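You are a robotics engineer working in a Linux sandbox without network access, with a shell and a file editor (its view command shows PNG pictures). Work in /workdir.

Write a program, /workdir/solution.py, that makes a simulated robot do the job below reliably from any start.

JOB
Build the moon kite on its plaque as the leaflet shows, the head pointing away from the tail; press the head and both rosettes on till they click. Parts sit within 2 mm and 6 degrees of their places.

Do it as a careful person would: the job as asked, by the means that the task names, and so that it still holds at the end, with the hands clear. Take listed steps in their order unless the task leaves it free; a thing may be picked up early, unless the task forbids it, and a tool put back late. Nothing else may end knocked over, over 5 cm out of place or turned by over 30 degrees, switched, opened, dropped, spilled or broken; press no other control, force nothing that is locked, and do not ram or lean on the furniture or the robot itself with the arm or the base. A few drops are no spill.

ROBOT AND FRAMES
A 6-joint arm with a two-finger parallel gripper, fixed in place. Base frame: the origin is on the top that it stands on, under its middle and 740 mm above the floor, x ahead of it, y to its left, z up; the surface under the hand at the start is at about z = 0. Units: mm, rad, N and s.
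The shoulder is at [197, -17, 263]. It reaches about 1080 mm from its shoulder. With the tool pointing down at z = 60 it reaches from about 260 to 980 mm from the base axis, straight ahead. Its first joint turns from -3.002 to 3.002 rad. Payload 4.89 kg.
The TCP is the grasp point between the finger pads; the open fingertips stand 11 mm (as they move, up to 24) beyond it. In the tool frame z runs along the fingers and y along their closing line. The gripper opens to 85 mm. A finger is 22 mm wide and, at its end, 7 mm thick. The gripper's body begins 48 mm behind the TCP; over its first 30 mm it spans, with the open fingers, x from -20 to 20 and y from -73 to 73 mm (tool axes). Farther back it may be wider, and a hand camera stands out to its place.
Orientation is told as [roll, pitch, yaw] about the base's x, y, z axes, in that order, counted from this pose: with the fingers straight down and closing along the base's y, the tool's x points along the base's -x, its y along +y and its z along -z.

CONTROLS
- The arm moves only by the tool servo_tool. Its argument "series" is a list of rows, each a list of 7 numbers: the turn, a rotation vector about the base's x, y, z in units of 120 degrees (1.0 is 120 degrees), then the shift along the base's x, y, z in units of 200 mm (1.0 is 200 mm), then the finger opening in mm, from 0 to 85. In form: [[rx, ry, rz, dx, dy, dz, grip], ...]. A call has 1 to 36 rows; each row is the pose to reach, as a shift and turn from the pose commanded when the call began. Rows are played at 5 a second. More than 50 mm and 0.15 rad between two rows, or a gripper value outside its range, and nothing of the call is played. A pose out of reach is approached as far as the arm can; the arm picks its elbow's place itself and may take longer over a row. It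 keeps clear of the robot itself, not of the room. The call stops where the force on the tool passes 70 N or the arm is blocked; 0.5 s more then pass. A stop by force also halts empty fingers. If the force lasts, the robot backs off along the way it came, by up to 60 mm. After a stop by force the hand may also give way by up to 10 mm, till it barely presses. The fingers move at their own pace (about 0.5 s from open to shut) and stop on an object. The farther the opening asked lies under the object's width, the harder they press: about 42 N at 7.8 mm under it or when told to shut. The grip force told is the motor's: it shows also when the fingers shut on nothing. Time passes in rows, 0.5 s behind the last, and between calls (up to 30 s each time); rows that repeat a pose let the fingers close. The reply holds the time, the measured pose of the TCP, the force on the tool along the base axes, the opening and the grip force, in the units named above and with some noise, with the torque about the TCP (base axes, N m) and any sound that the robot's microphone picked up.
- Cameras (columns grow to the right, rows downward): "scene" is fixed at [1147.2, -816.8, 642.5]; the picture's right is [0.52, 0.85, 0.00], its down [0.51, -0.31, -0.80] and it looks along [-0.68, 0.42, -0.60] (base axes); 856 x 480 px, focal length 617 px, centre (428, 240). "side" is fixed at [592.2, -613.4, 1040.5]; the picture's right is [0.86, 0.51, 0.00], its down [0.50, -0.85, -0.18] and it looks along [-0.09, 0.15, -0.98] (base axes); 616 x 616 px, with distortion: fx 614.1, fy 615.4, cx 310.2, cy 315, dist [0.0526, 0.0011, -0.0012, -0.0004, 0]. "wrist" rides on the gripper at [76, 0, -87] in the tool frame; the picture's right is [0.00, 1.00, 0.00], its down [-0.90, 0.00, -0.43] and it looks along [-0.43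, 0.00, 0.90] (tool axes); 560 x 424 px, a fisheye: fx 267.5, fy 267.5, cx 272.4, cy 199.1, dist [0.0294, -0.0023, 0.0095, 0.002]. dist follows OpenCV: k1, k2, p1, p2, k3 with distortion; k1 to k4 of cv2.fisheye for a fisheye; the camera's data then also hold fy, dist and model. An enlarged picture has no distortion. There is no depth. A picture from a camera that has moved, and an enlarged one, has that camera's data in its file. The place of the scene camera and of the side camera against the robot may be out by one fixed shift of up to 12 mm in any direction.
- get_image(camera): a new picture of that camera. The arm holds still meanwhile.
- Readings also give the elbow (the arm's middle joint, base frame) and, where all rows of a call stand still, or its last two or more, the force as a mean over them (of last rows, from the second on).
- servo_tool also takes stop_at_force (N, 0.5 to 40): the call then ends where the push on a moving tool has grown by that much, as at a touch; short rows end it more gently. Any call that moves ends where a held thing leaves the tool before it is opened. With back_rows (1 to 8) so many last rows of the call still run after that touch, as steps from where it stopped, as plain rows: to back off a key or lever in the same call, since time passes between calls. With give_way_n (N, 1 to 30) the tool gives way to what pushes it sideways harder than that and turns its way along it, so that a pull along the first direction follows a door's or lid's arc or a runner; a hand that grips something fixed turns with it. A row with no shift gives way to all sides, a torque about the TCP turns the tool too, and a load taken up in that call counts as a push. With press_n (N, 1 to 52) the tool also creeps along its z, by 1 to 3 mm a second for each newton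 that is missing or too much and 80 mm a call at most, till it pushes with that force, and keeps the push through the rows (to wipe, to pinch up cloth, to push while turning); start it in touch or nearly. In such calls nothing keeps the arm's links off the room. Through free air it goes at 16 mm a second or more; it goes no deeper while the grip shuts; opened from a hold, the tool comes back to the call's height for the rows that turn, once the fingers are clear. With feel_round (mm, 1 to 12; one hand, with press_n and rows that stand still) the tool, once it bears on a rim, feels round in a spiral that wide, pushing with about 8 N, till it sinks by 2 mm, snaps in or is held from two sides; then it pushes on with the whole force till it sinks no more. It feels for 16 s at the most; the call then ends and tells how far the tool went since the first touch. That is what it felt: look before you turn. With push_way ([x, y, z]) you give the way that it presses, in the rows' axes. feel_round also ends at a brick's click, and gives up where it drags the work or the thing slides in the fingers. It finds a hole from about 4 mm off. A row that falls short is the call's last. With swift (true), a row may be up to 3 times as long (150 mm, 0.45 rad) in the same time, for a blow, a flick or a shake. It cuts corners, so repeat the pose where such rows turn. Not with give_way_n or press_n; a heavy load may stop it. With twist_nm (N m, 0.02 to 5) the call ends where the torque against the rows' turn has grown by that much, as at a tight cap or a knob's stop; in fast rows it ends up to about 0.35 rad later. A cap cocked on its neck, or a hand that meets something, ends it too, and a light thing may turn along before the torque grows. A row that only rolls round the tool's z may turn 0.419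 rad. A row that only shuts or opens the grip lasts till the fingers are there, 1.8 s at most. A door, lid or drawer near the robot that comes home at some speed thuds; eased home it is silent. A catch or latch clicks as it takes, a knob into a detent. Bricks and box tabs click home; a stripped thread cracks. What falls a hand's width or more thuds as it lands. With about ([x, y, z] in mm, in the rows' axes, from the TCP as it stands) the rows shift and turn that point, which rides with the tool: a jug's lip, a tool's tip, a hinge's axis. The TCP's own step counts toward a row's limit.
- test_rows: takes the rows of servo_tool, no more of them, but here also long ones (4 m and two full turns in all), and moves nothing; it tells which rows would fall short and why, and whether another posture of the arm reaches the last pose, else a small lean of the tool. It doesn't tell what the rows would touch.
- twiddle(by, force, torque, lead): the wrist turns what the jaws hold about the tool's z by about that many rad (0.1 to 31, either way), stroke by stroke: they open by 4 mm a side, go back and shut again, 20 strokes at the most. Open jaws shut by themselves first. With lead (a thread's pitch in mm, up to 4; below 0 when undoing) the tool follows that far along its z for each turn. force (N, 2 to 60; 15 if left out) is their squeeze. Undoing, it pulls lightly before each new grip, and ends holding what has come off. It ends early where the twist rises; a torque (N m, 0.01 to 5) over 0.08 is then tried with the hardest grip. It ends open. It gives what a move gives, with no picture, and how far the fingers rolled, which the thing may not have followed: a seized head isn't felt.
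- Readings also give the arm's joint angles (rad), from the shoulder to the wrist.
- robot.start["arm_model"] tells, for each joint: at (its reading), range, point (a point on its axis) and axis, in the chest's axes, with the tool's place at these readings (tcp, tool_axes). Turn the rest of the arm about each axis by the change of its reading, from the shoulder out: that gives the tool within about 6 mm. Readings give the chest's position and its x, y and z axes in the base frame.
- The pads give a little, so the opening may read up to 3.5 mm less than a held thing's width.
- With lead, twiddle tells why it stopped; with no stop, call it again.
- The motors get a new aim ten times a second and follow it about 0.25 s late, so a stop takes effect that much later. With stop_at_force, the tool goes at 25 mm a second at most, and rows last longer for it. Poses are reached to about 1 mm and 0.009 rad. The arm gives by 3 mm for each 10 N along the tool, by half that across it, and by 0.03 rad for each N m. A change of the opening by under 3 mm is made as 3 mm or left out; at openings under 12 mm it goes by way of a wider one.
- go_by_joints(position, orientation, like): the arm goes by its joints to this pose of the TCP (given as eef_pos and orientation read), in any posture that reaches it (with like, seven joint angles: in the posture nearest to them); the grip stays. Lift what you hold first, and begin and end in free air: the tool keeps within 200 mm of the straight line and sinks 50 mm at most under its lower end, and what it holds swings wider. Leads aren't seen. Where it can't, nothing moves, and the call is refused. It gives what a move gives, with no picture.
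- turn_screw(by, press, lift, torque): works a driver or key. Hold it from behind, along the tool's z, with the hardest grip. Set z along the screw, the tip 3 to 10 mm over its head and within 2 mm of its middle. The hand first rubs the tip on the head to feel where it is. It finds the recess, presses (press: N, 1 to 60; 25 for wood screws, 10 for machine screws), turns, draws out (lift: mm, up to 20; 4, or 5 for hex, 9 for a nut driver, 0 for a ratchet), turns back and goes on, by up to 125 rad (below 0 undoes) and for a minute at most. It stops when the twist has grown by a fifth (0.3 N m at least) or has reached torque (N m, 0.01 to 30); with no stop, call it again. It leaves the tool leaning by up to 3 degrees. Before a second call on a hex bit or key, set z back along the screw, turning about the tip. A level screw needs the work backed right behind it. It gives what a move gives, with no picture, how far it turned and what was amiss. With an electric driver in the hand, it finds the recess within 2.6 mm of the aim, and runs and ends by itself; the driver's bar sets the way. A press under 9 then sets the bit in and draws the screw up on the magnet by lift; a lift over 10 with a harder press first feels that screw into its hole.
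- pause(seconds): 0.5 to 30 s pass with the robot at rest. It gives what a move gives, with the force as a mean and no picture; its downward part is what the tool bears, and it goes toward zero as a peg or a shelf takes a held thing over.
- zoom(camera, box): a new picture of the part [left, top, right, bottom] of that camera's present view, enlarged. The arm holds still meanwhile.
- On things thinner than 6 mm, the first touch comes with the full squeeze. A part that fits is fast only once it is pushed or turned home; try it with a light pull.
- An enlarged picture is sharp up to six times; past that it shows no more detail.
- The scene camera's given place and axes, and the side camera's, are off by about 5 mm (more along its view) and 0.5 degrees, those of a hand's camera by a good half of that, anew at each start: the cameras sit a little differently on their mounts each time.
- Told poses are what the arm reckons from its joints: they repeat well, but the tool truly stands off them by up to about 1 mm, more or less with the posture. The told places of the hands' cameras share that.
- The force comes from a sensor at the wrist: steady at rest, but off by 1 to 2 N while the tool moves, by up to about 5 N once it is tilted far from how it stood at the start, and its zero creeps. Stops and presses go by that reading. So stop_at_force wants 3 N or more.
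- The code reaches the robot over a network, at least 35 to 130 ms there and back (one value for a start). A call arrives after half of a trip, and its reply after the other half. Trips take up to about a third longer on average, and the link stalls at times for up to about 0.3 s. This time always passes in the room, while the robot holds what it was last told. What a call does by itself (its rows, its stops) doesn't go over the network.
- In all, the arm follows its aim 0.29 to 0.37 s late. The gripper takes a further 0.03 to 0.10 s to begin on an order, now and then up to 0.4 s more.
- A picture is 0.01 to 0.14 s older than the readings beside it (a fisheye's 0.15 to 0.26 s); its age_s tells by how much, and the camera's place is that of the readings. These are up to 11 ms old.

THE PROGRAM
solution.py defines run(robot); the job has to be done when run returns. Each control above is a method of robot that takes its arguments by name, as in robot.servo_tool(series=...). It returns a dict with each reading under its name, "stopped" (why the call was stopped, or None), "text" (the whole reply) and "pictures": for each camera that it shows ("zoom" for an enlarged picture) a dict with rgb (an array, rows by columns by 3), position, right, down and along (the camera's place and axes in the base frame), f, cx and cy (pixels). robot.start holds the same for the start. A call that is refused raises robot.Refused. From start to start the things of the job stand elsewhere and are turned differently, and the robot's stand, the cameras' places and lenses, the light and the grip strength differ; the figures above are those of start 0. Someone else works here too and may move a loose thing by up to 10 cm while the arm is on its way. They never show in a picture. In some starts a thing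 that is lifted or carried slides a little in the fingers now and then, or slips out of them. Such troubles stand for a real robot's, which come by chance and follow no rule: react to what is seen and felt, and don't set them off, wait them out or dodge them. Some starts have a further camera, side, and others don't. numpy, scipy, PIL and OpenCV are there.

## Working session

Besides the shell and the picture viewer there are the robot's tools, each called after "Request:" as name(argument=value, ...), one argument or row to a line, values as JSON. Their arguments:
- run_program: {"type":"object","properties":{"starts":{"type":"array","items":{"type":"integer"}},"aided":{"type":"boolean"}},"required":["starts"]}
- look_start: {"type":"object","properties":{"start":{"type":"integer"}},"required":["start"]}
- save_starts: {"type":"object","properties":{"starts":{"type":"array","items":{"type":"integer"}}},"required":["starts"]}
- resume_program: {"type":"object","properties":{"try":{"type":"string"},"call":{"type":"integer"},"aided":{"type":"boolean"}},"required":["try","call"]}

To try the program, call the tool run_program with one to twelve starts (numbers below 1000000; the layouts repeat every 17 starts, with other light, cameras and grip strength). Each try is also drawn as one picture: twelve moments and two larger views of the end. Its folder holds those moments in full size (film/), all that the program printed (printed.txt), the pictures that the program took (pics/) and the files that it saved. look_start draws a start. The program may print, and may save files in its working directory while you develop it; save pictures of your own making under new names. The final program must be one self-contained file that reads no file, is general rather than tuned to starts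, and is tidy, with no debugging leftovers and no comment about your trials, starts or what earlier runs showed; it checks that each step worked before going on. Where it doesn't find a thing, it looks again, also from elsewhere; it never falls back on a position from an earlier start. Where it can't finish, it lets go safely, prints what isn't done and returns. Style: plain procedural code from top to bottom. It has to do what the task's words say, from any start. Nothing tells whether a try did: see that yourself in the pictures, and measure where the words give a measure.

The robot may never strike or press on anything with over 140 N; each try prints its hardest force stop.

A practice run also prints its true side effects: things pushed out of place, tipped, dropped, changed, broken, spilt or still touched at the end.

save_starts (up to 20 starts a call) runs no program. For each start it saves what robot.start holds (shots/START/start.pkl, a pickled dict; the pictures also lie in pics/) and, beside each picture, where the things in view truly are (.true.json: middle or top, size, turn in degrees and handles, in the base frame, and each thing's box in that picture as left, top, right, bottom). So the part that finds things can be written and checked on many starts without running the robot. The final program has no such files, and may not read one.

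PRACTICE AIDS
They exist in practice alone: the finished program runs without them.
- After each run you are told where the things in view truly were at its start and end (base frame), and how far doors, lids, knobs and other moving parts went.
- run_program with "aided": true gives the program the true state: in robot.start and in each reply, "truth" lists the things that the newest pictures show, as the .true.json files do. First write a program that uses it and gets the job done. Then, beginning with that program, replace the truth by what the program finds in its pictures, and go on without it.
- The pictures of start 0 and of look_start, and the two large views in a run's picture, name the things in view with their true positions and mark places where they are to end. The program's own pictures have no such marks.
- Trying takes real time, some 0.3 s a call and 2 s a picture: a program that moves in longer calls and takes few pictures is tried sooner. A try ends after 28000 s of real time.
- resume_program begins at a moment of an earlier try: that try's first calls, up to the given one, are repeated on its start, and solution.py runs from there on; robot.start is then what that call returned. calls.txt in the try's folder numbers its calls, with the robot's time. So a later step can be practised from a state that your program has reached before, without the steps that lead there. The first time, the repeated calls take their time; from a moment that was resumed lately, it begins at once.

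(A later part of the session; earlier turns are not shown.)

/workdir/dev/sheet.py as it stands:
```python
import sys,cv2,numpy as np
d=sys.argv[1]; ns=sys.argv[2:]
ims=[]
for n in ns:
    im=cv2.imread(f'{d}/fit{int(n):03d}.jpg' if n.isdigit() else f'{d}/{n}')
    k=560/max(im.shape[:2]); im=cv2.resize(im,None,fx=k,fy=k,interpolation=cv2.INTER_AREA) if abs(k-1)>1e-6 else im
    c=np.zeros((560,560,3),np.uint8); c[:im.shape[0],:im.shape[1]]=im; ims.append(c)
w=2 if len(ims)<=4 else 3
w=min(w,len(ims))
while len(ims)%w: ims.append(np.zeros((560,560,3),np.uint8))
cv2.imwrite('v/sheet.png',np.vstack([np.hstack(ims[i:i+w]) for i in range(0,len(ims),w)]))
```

```bash
cd /workdir && for s in 0 1 2 3; do echo == $s; grep -A12 "put_on rosette\|'stop_at_force': 8" runs/007_start$s/log.txt | grep "stop_at_force': 8\|snap" | head -9 | cut -c1-420; done; echo; grep -B6 -A3 "blocked" runs/007_start3/log.txt | grep -v "fit#" | cut -c1-260 | head -70;  grep "find_leaflet" runs/007_start3/log.txt
```

```text
== 0
  c31 servo_tool 14 {'stop_at_force': 8} t46 [552.2, -440.1, 51.8] [0.0, 0.0, 0.108] F [-0.6, -0.4, 3.0]  g 47.6 41.4 
  c52 servo_tool 14 {'stop_at_force': 8} t72 [542.1, -336.4, 50.4] [0.003, -0.002, 0.105] F [-0.3, 0.7, 4.8]  g 56.0 42.0 
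  c75 servo_tool 11 {'stop_at_force': 8} t103 [546.4, -391.2, 58.5] [0.002, 0.002, -1.637] F [-0.3, 0.1, 2.1]  g 39.1 41.7 
  c96 servo_tool 9 {'stop_at_force': 8} t128 [552.1, -440.2, 70.6] [0.012, 0.01, -0.524] F [-0.8, 1.1, 6.1]  g 23.5 41.8 
  c99 servo_tool 4  t131 [551.5, -440.4, 69.4] [0.012, 0.011, -0.526] F [-3.5, 4.7, 15.6]  g 23.5 41.3 heard: snap
  c121 servo_tool 9 {'stop_at_force': 8} t159 [542.7, -342.9, 70.2] [0.005, 0.007, -0.001] F [-1.2, 1.5, 6.1]  g 23.5 42.6 
  c123 servo_tool 4  t160 [542.5, -342.6, 68.7] [0.009, 0.005, -0.001] F [-3.5, 2.6, 9.2]  g 23.5 41.9 heard: snap
  c143 servo_tool 11 {'stop_at_force': 8} t186 [535.9, -277.5, 54.6] [0.017, -0.002, 0.098] F [-1.2, 1.2, 5.6]  g 16.5 41.7 
== 1
  c31 servo_tool 14 {'stop_at_force': 8} t48 [554.8, -294.0, 51.4] [0.002, 0.0, -0.059] F [0.0, 0.2, 3.5]  g 47.5 37.9 
  c53 servo_tool 14 {'stop_at_force': 8} t77 [559.3, -190.4, 50.2] [0.009, -0.004, -0.052] F [-0.6, 0.9, 3.7]  g 55.9 37.7 
  c77 servo_tool 11 {'stop_at_force': 8} t110 [557.2, -244.9, 58.4] [0.001, 0.002, 1.342] F [0.5, -0.5, 3.1]  g 39.1 37.8 
  c99 servo_tool 9 {'stop_at_force': 8} t140 [553.8, -294.2, 70.5] [0.007, 0.002, -0.523] F [0.1, 0.6, 4.1]  g 23.6 37.5 
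  c102 servo_tool 4  t144 [553.9, -293.5, 69.4] [0.003, 0.003, -0.523] F [-2.7, 4.5, 13.6]  g 23.6 37.3 heard: snap
  c123 servo_tool 9 {'stop_at_force': 8} t173 [557.3, -196.4, 71.1] [0.007, -0.134, -0.004] F [-0.3, -0.5, 3.2]  g 23.6 37.9 
  c125 servo_tool 4  t175 [557.4, -196.2, 70.2] [0.007, -0.136, -0.002] F [-0.6, 1.4, 6.0]  g 23.6 37.8 heard: snap
  c146 servo_tool 11 {'stop_at_force': 8} t203 [563.2, -131.1, 54.4] [0.009, 0.002, -0.052] F [-0.2, 0.1, 2.6]  g 16.3 37.8 
  c170 servo_tool 9 {'stop_at_force': 8} t237 [563.0, -130.6, 69.8] [0.004, 0.002, 1.307] F [-0.4, 0.2, 2.2] STOP stopped in row 7: the force on the tool changed by as much as was asked; the commanded pose now lies on the row's line, as far along as the tool got g 27.7 37.5 stopped in row 7: the force on the tool changed by as much as was asked; the commanded pose now lies on the row's line, as far along as the tool 
== 2
  c30 servo_tool 14 {'stop_at_force': 8} t44 [526.4, -443.6, 51.3] [-0.002, 0.005, -0.04] F [0.0, 0.1, 2.8]  g 47.6 41.8 
  c52 servo_tool 14 {'stop_at_force': 8} t72 [530.4, -339.8, 50.2] [-0.001, 0.0, -0.04] F [0.3, -0.3, 1.9]  g 55.9 41.8 
  c75 servo_tool 11 {'stop_at_force': 8} t102 [528.9, -394.3, 58.1] [0.003, -0.003, 1.349] F [-0.5, 0.3, 3.5]  g 39.3 41.7 
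  c97 servo_tool 9 {'stop_at_force': 8} t129 [526.5, -444.1, 71.0] [0.007, 0.005, -0.262] F [-0.4, 0.6, 2.5]  g 24.0 41.8 
  c100 servo_tool 4  t132 [526.2, -443.8, 69.6] [0.007, 0.007, -0.262] F [-3.7, 4.5, 12.5]  g 24.0 41.7 heard: snap
  c120 servo_tool 9 {'stop_at_force': 8} t158 [531.1, -345.9, 70.7] [0.004, 0.005, -0.262] F [-0.4, 0.1, 3.5]  g 23.6 41.6 
  c123 servo_tool 4  t161 [530.7, -345.6, 69.5] [0.004, 0.005, -0.262] F [-3.8, 3.8, 13.8]  g 23.6 42.1 heard: snap
  c143 servo_tool 12 {'stop_at_force': 8} t188 [533.7, -280.7, 54.2] [0.009, -0.002, -0.042] F [-0.6, 0.8, 3.8]  g 16.3 41.9 
  c169 servo_tool 9 {'stop_at_force': 8} t224 [533.9, -279.6, 71.6] [0.0, 0.002, 1.121] F [0.1, 0.1, -0.5] STOP stopped in row 5: the force on the tool changed by as much as was asked; the commanded pose now lies on the row's line, as far along as the tool got g 27.5 41.6 stopped in row 5: the force on the tool changed by as much as was asked; the commanded pose now lies on the row's line, as far along as the tool go
== 3
  c33 servo_tool 14 {'stop_at_force': 8} t56 [558.1, -242.9, 51.6] [0.0, 0.002, -3.131] F [2.7, -1.8, 2.1]  g 47.5 41.2 
  c59 servo_tool 14 {'stop_at_force': 8} t95 [556.8, -346.5, 50.6] [0.012, 0.141, -3.126] F [0.2, 0.3, 0.8] STOP stopped in row 13: the force on the tool changed by as much as was asked; the commanded pose now lies on the row's line, as far along as the tool got g 56.0 41.3 stopped in row 13: the force on the tool changed by as much as was asked; the commanded pose now lies on the row's line, as far along as the tool
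  c84 servo_tool 11 {'stop_at_force': 8} t132 [558.9, -291.9, 58.6] [-0.002, -0.003, 1.407] F [0.7, 0.0, 3.2]  g 39.2 40.9 
  c105 servo_tool 9 {'stop_at_force': 8} t162 [555.8, -241.7, 70.9] [0.007, -0.136, -0.782] F [1.8, 3.7, 4.0]  g 24.0 40.9 
  c108 servo_tool 4  t165 [555.9, -241.5, 69.9] [0.005, -0.138, -0.782] F [-1.0, 6.1, 13.5]  g 24.0 40.6 heard: snap
  c131 servo_tool 9 {'stop_at_force': 8} t197 [560.1, -343.2, 71.4] [0.002, 0.157, -1.049] F [-0.1, -1.0, 3.7]  g 23.5 40.6 
  c158 servo_tool 11 {'stop_at_force': 8} t238 [559.6, -406.1, 54.7] [0.012, 0.007, -3.124] F [2.6, -1.6, 3.3]  g 16.5 40.8 

> examine head (0, 84, 50)
  c166 servo_tool 20  t250 [741.4, -386.4, 104.5] [-0.002, 0.199, -0.611] F [0.1, -0.9, 0.1]  g 84.8 0.0 
  c167 servo_tool 20  t254 [914.6, -367.2, 99.0] [0.003, 0.385, 1.773] F [0.7, 0.7, -0.7]  g 84.8 0.0 
  c168 servo_tool 1  t256 [914.6, -367.3, 99.1] [0.003, 0.387, 1.773] F [0.5, 0.7, -0.5]  g 84.8 0.1 
  c169 zoom {'camera': 'wrist', 'box': [211, 146, 342, 313]}
  c170 servo_tool 20  t258 [920.9, -366.4, 114.1] [-0.021, 0.274, 1.372] F [1.5, 0.5, -0.3] STOP stopped in row 6: the arm was blocked (upper arm on something outside); the commanded pose is now the measured one g 54.8 0.1 out of reach, approached as far as th
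  c171 servo_tool 22  t259 [922.9, -367.2, 124.7] [-0.039, 0.272, 1.344] F [1.6, -0.3, -0.5] STOP stopped in row 3: the arm was blocked (upper arm on something outside); the commanded pose is now the measured one g 54.8 0.0 out of reach, approached as far as t
  c172 zoom {'camera': 'wrist', 'box': [233, 174, 297, 246]}
< examine ['(932.30 -367.80 14.57 | 0.00 0.00 131.45)', [[0, 8.7, 3.14, 45.2], -0.38]] cpu 0.5
> grasp head ((0, 8.7, 3.141592653589793, 45.2), np.float64(-0.3839724354387525))
  c173 servo_tool 19  t260 [923.7, -367.8, 134.5] [-0.049, 0.27, 1.328] F [2.0, 0.3, -0.1] STOP stopped in row 2: the arm was blocked (upper arm on something outside); the commanded pose is now the measured one g 54.8 0.0 out of reach, approached as far as the
  c174 servo_tool 28 {'stop_at_force': 5} t261 [925.3, -368.6, 144.5] [-0.067, 0.27, 1.309] F [1.4, 0.2, -0.8] STOP stopped in row 3: the arm was blocked (upper arm on something outside); the commanded pose is now the measured one g 54.8 0.0 out of reach, appr
  c175 servo_tool 2  t262 [924.3, -367.6, 182.7] [-0.077, 0.271, 1.307] F [1.2, 0.1, -0.8]  g 54.8 0.2 out of reach, approached as far as the arm can: row 2 (row 2: joint 3 at its end (1 is at the shoulder); short by 17.0 mm and 0.0 rad) | the upper arm leant 
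< grasp None cpu 0.0
> examine head (0, 84, 50)
--
  c180 servo_tool 20  t267 [915.7, -364.2, 172.4] [-0.093, 0.189, 1.044] F [1.0, 0.2, -0.2]  g 54.8 0.0 out of reach, approached as far as the arm can: row 2 (row 2: joint 3 at its end (1 is at the shoulder); short by 7.0 mm and 0.122 rad) | the upper arm lean
  c181 zoom {'camera': 'wrist', 'box': [243, 155, 303, 220]}
< examine ['(932.58 -366.00 14.14 | 0.00 0.00 131.11)', [[0, 8.7, 3.14, 45.2], -0.38]] cpu 0.5
> grasp head ((0, 8.7, 3.141592653589793, 45.2), np.float64(-0.3839724354387525))
  c182 servo_tool 17  t269 [913.7, -364.4, 165.2] [-0.096, 0.15, 0.925] F [0.7, 0.5, 0.4]  g 54.8 0.1 out of reach, approached as far as the arm can: row 2 (row 2: joint 3 at its end (1 is at the shoulder); short by 4.0 mm and 0.07 rad) | the upper arm leant o
  c183 servo_tool 36 {'stop_at_force': 5} t270 [913.7, -363.3, 161.2] [-0.098, 0.127, 0.841] F [1.1, -0.1, -0.6] STOP stopped in row 4: the arm was blocked (upper arm on something outside); the commanded pose is now the measured one g 54.8 0.1 the upper arm le
  c184 servo_tool 2  t271 [911.6, -362.3, 185.6] [-0.105, 0.126, 0.843] F [1.0, 0.0, -0.5]  g 54.8 0.0 out of reach, approached as far as the arm can: row 2 (row 2: joint 3 at its end (1 is at the shoulder); short by 26.0 mm and 0.0 rad) | the upper arm leant 
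< grasp None cpu 0.0
> examine head (0, 84, 50)
> find_leaflet
< find_leaflet (462.19 -168.00 0.00 | 62.00 0.00 0.34) cpu 0.8
> find_leaflet
< find_leaflet (461.32 -168.42 0.00 | 62.00 0.00 1.15) cpu 0.8
```

```bash
cd /workdir && cp runs/007_start3/film.png v/f.png; python3 dev/sheet.py runs/007_start0 46 48 ../007_start1/fit047.jpg ../007_start1/fit053.jpg
```

```text
(no output)
```

View /workdir/v/sheet.png

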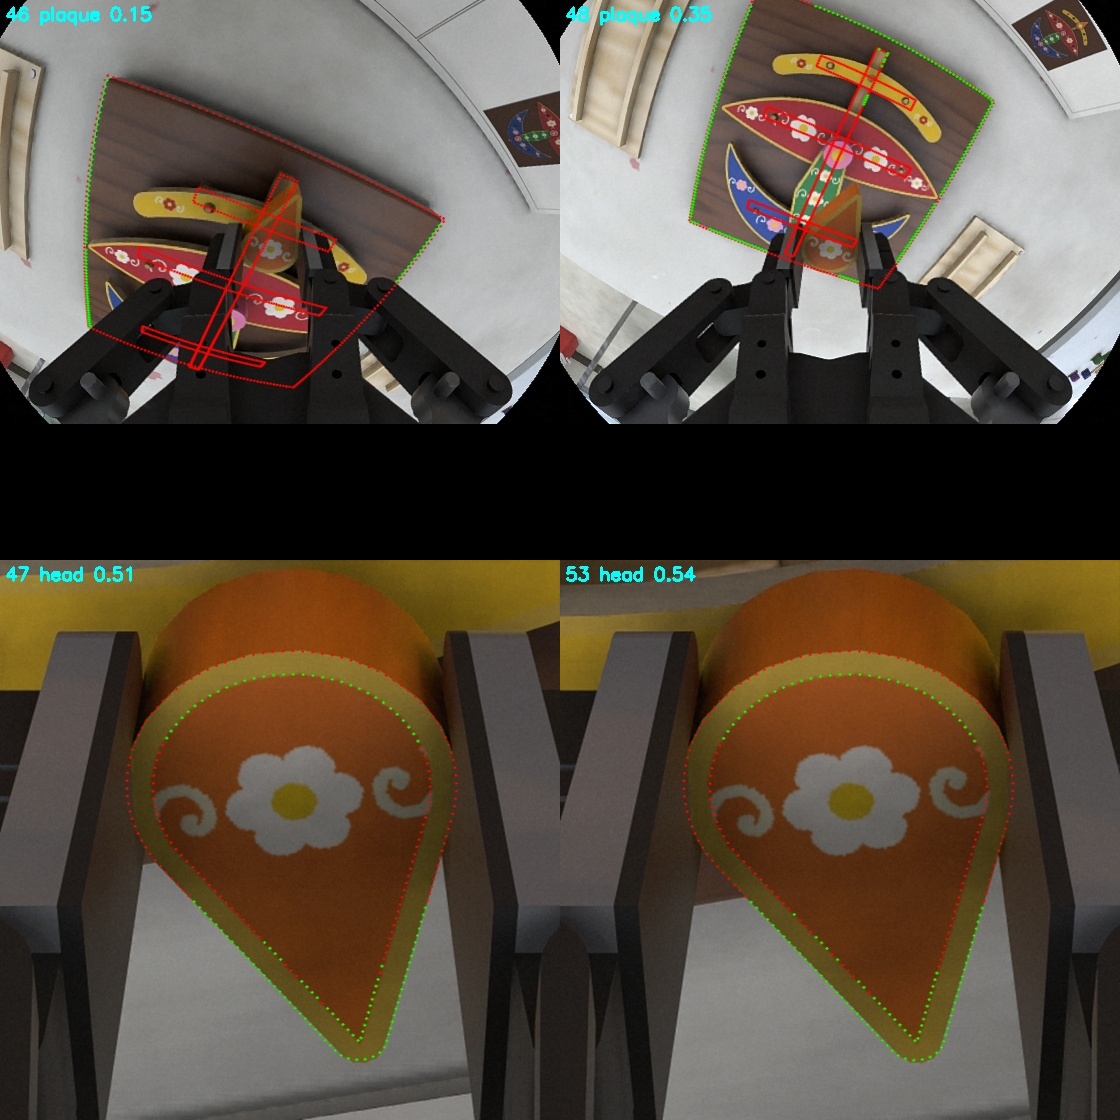

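```bash
cd /workdir && for s in 1 2; do awk '/> fetch head/{f=1} f' runs/007_start$s/log.txt | grep -A12 "stop_at_force': 8" | grep "< off_seat" | head -14 | tr -d '[]' | awk '{printf "(%s %s %s) ",$3,$4,$5}'; echo; done; grep "c170\|c175" runs/007_start3/log.txt; grep -n "^17[0-5]" runs/007_start3/calls.txt; cat runs/007_start3/printed.txt | tail -5; grep "leant" runs/007_start*/log.txt | cut -c1-40 | awk -F: '{print $1}' | uniq -c
```

```text
(-0.23 -0.2 6.17) (-0.13 0.44 5.42) (-0.17 0.42 7.49) (-0.47 0.24 5.77) (-0.4 0.25 7.77) (-0.24 -0.04 7.62) (0.02 0.22 7.05) (0.15 0.34 7.28) (-0.19 -0.36 12.86) (0.3 0.96 6.73) (0.18 1.17 5.98) (-0.43 0.58 6.01) (-0.02 0.3 13.8) (-0.47 0.11 7.91) 
(-0.06 -0.3 8.46) (0.08 0.47 12.46) (-0.33 -0.4 7.47) (-0.1 1.01 12.27) (1.36 0.45 8.65) (0.52 -0.55 12.65) (-0.54 -0.59 6.76) (-1.21 0.59 12.46) (-0.47 0.29 6.42) (0.82 1.64 12.43) (-1. -0.51 7.57) (-0.31 -0.39 6.75) (0.19 0.64 12.46) (0.32 -0.03 8.43) 
  c170 servo_tool 20  t258 [920.9, -366.4, 114.1] [-0.021, 0.274, 1.372] F [1.5, 0.5, -0.3] STOP stopped in row 6: the arm was blocked (upper arm on something outside); the commanded pose is now the measured one g 54.8 0.1 out of reach, approached as far as the arm can: row 5 (row 5: joint 3 at its end (1 is at the shoulder); short by 1.0 mm and 0.07 rad) | the upper arm leant on something, up to 66 N | hardest press of base, trunk or arm so far: 63 N | stops so far: 1 | stopped in row 6: the arm was blocked (upper arm on something outside); the commanded pose is now the measured one
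  c175 servo_tool 2  t262 [924.3, -367.6, 182.7] [-0.077, 0.271, 1.307] F [1.2, 0.1, -0.8]  g 54.8 0.2 out of reach, approached as far as the arm can: row 2 (row 2: joint 3 at its end (1 is at the shoulder); short by 17.0 mm and 0.0 rad) | the upper arm leant on something, up to 60 N | hardest press of base, trunk or arm so far: 84 N | stops so far: 4
170:170 257.6 s servo_tool
171:171 258.6 s servo_tool
172:172 258.7 s zoom
173:173 259.8 s servo_tool
174:174 260.8 s servo_tool
175:175 262.0 s servo_tool
Not done: the head did not go on
n: fetch 14, put_on False 8, descents 6, survey 2, press_home 0, snaps 2, stops 6 {' snap'}
     13 runs/007_start3/log.txt
```

View /workdir/runs/007_start3/film.png

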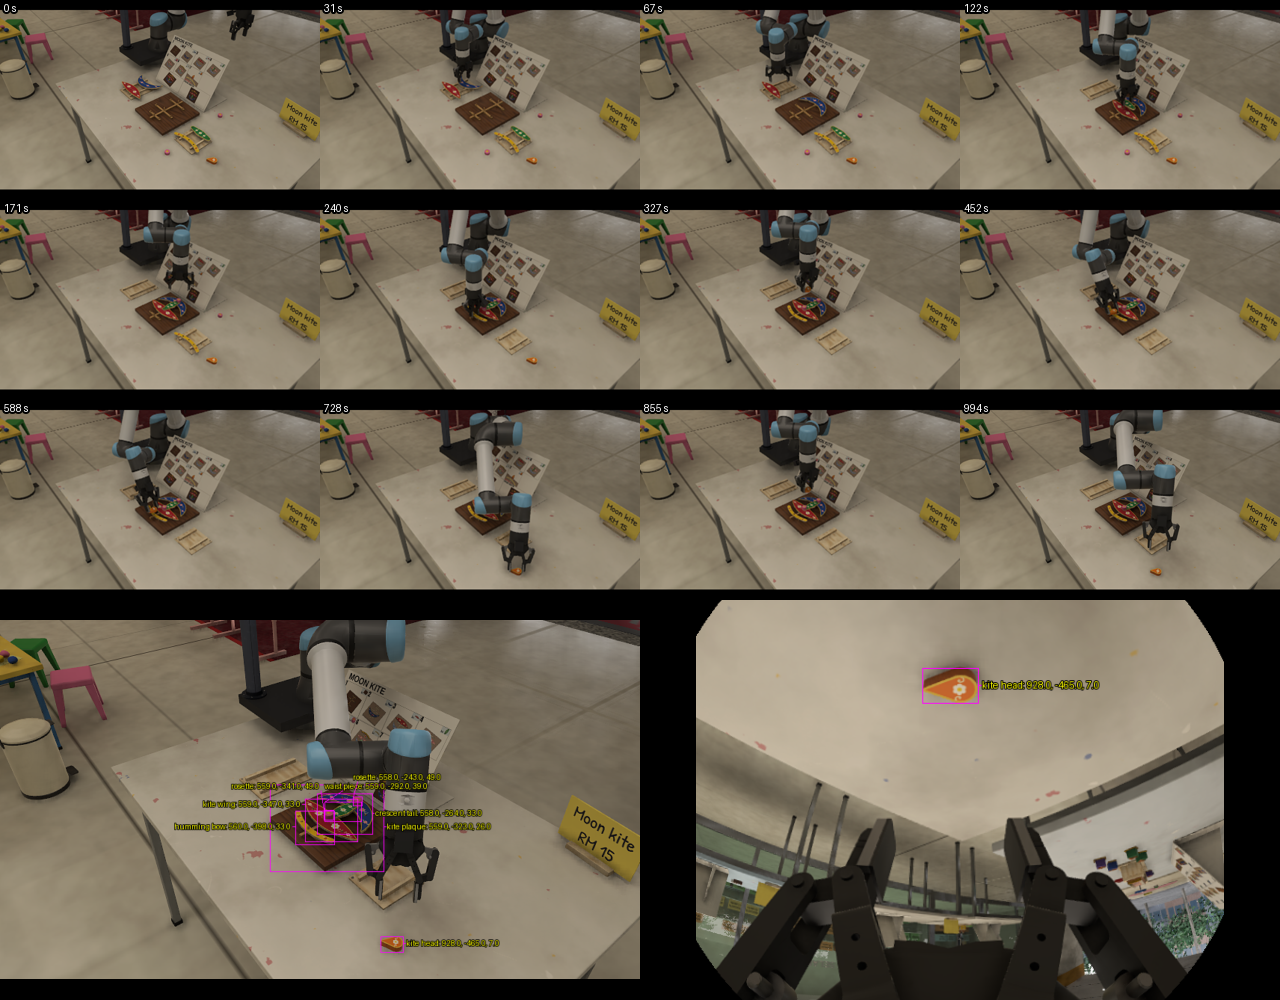

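```bash
cd /workdir
cat > solution.py <<'EOF'
import numpy as np
def run(robot):
    print(robot.start.keys())
    for i in range(26):
        r=robot.servo_tool(series=[[0,0,0,0,0,(-3 if i==0 else -0.7)/200,16]]*3)
        print(i,r['eef_pos'],r['orientation'],r['ft_force'],r['torque'],r.get('heard'),r['grip_width'])
        if r['ft_force'][2]>28 or 'snap' in r['text']: break
    print(r.keys())
    robot.zoom(camera='wrist',box=[200,200,350,350])
EOF
grep -n "^169\|^170" runs/007_start1/calls.txt
```

```text
169:169 234.9 s servo_tool
170:170 236.9 s servo_tool
```

Request:
resume_program(
  try="007_start1",
  call=169,
)

```text
start 1: the program ran to its end; ended at 269 s after 25 calls; force stops 0; side effects: wau head is still touched; picture: runs/008_start1/film.png
truly, at the start (base frame, mm): kite plaque middle [559.0, -214.0, 26.0], turned -3.0 degrees; crescent tail middle [279.0, -205.0, 21.0], turned 0.0 degrees; kite wing middle [303.0, -312.0, 21.0], turned 3.0 degrees; humming bow middle [790.0, -337.0, 21.0], turned 2.0 degrees; waist piece middle [790.0, -267.0, 21.0], turned 92.0 degrees; rosette middle [807.0, -475.0, 7.0], turned 143.0 degrees; rosette middle [937.0, -208.0, 7.0], turned -126.0 degrees; kite head middle [692.0, -405.0, 7.0], turned -76.0 degrees
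truly, at the end (base frame, mm): kite plaque middle [559.0, -214.0, 26.0], turned -3.0 degrees; crescent tail middle [556.0, -273.0, 33.0], turned -3.0 degrees; kite wing middle [560.0, -190.0, 33.0], turned -3.0 degrees; humming bow middle [563.0, -140.0, 33.0], turned -3.0 degrees; waist piece middle [557.0, -245.0, 39.0], turned 177.0 degrees; rosette middle [554.0, -294.0, 49.0], turned 143.0 degrees; rosette middle [559.0, -196.0, 49.0], turned -126.0 degrees; kite head middle [564.0, -122.0, 43.0], turned -3.0 degrees; leaflet middle [598.0, 66.0, 133.0], turned -3.0 degrees
'arm_model'])
0 [563.8, -130.2, 72.9] [0.004, 0.002, 1.307] [0.7, 0.0, 0.2] [0.02, 0.11, 0.01] None 27.7
1 [563.8, -130.2, 72.1] [0.004, 0.002, 1.307] [0.2, -0.1, 0.6] [0.02, 0.03, 0.0] None 27.7
2 [563.9, -130.2, 72.1] [0.004, 0.002, 1.307] [0.3, -0.1, 0.5] [0.03, 0.05, -0.01] None 27.7
3 [563.8, -130.1, 71.7] [0.004, 0.002, 1.307] [0.6, 0.1, 0.4] [0.0, 0.09, -0.02] None 27.7
4 [563.1, -130.6, 71.5] [0.006, 0.004, 1.307] [-2.6, -1.1, 3.5] [0.04, 0.12, 0.0] None 27.7
5 [563.1, -130.5, 70.6] [0.004, 0.002, 1.307] [-1.6, -0.2, 4.3] [0.03, 0.07, -0.01] None 27.7
6 [563.1, -130.5, 70.6] [0.004, 0.002, 1.307] [-1.1, -0.1, 4.2] [-0.01, 0.14, -0.01] None 27.7
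7 [563.1, -130.5, 70.1] [0.004, 0.002, 1.307] [-1.4, 0.2, 5.6] [0.0, 0.08, -0.02] None 27.7
8 [563.0, -130.4, 69.8] [0.004, 0.002, 1.307] [-1.3, 0.0, 6.2] [0.06, 0.13, -0.01] None 27.7
9 [563.0, -130.4, 69.4] [0.004, 0.002, 1.307] [-1.7, 0.4, 8.5] [0.06, 0.17, 0.0] None 27.7
10 [563.0, -130.4, 69.4] [0.004, 0.002, 1.307] [-2.1, 0.6, 9.0] [0.06, 0.14, -0.01] None 27.7
11 [563.0, -130.4, 69.3] [0.004, 0.002, 1.307] [-2.3, 0.8, 11.5] [0.06, 0.2, 0.01] None 27.7
12 [563.0, -130.4, 69.1] [0.004, 0.002, 1.307] [-2.9, 1.2, 14.2] [0.06, 0.22, -0.01] None 27.7
13 [563.0, -130.4, 69.1] [0.004, 0.002, 1.307] [-3.1, 0.9, 14.0] [0.1, 0.19, -0.01] None 27.7
14 [563.0, -130.4, 68.8] [0.004, 0.002, 1.307] [-3.7, 1.4, 16.8] [0.11, 0.21, -0.01] None 27.7
15 [563.0, -130.4, 68.8] [0.004, 0.002, 1.307] [-3.8, 1.3, 16.5] [0.1, 0.2, 0.0] None 27.7
16 [563.0, -130.4, 67.6] [0.004, 0.002, 1.307] [-4.1, 1.5, 17.4] [0.08, 0.21, 0.0] None 27.7
17 [563.0, -130.4, 67.6] [0.004, 0.002, 1.307] [-3.8, 1.3, 17.3] [0.11, 0.23, 0.0] None 27.7
18 [563.1, -130.4, 67.4] [0.004, 0.002, 1.307] [-4.6, 1.8, 19.8] [0.1, 0.22, -0.01] None 27.7
19 [563.1, -130.4, 67.1] [0.004, 0.002, 1.307] [-5.1, 2.2, 22.3] [0.09, 0.24, 0.01] None 27.7
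20 [563.1, -130.4, 67.1] [0.004, 0.002, 1.307] [-5.1, 1.9, 22.0] [0.11, 0.24, 0.01] None 27.7
21 [563.1, -130.5, 66.6] [0.004, 0.002, 1.307] [-6.0, 2.4, 24.5] [0.12, 0.24, 0.01] None 27.7
22 [563.1, -130.5, 66.6] [0.004, 0.002, 1.307] [-6.0, 2.5, 24.2] [0.1, 0.23, 0.0] None 27.7
23 [563.2, -130.6, 62.7] [0.004, 0.002, 1.307] [-4.6, 1.8, 16.8] [0.1, 0.24, 0.02] snap 27.7
dict_keys(['stopped', 'text', 'time_s', 'eef_pos', 'orientation', 'ft_force', 'mean force', 'torque', 'grip_width', 'grip_force', 'joint angles', 'elbow', "joints allow a turn about the tool's z of", 'chest position', 'chest axes', 'heard', 'pictures'])
```

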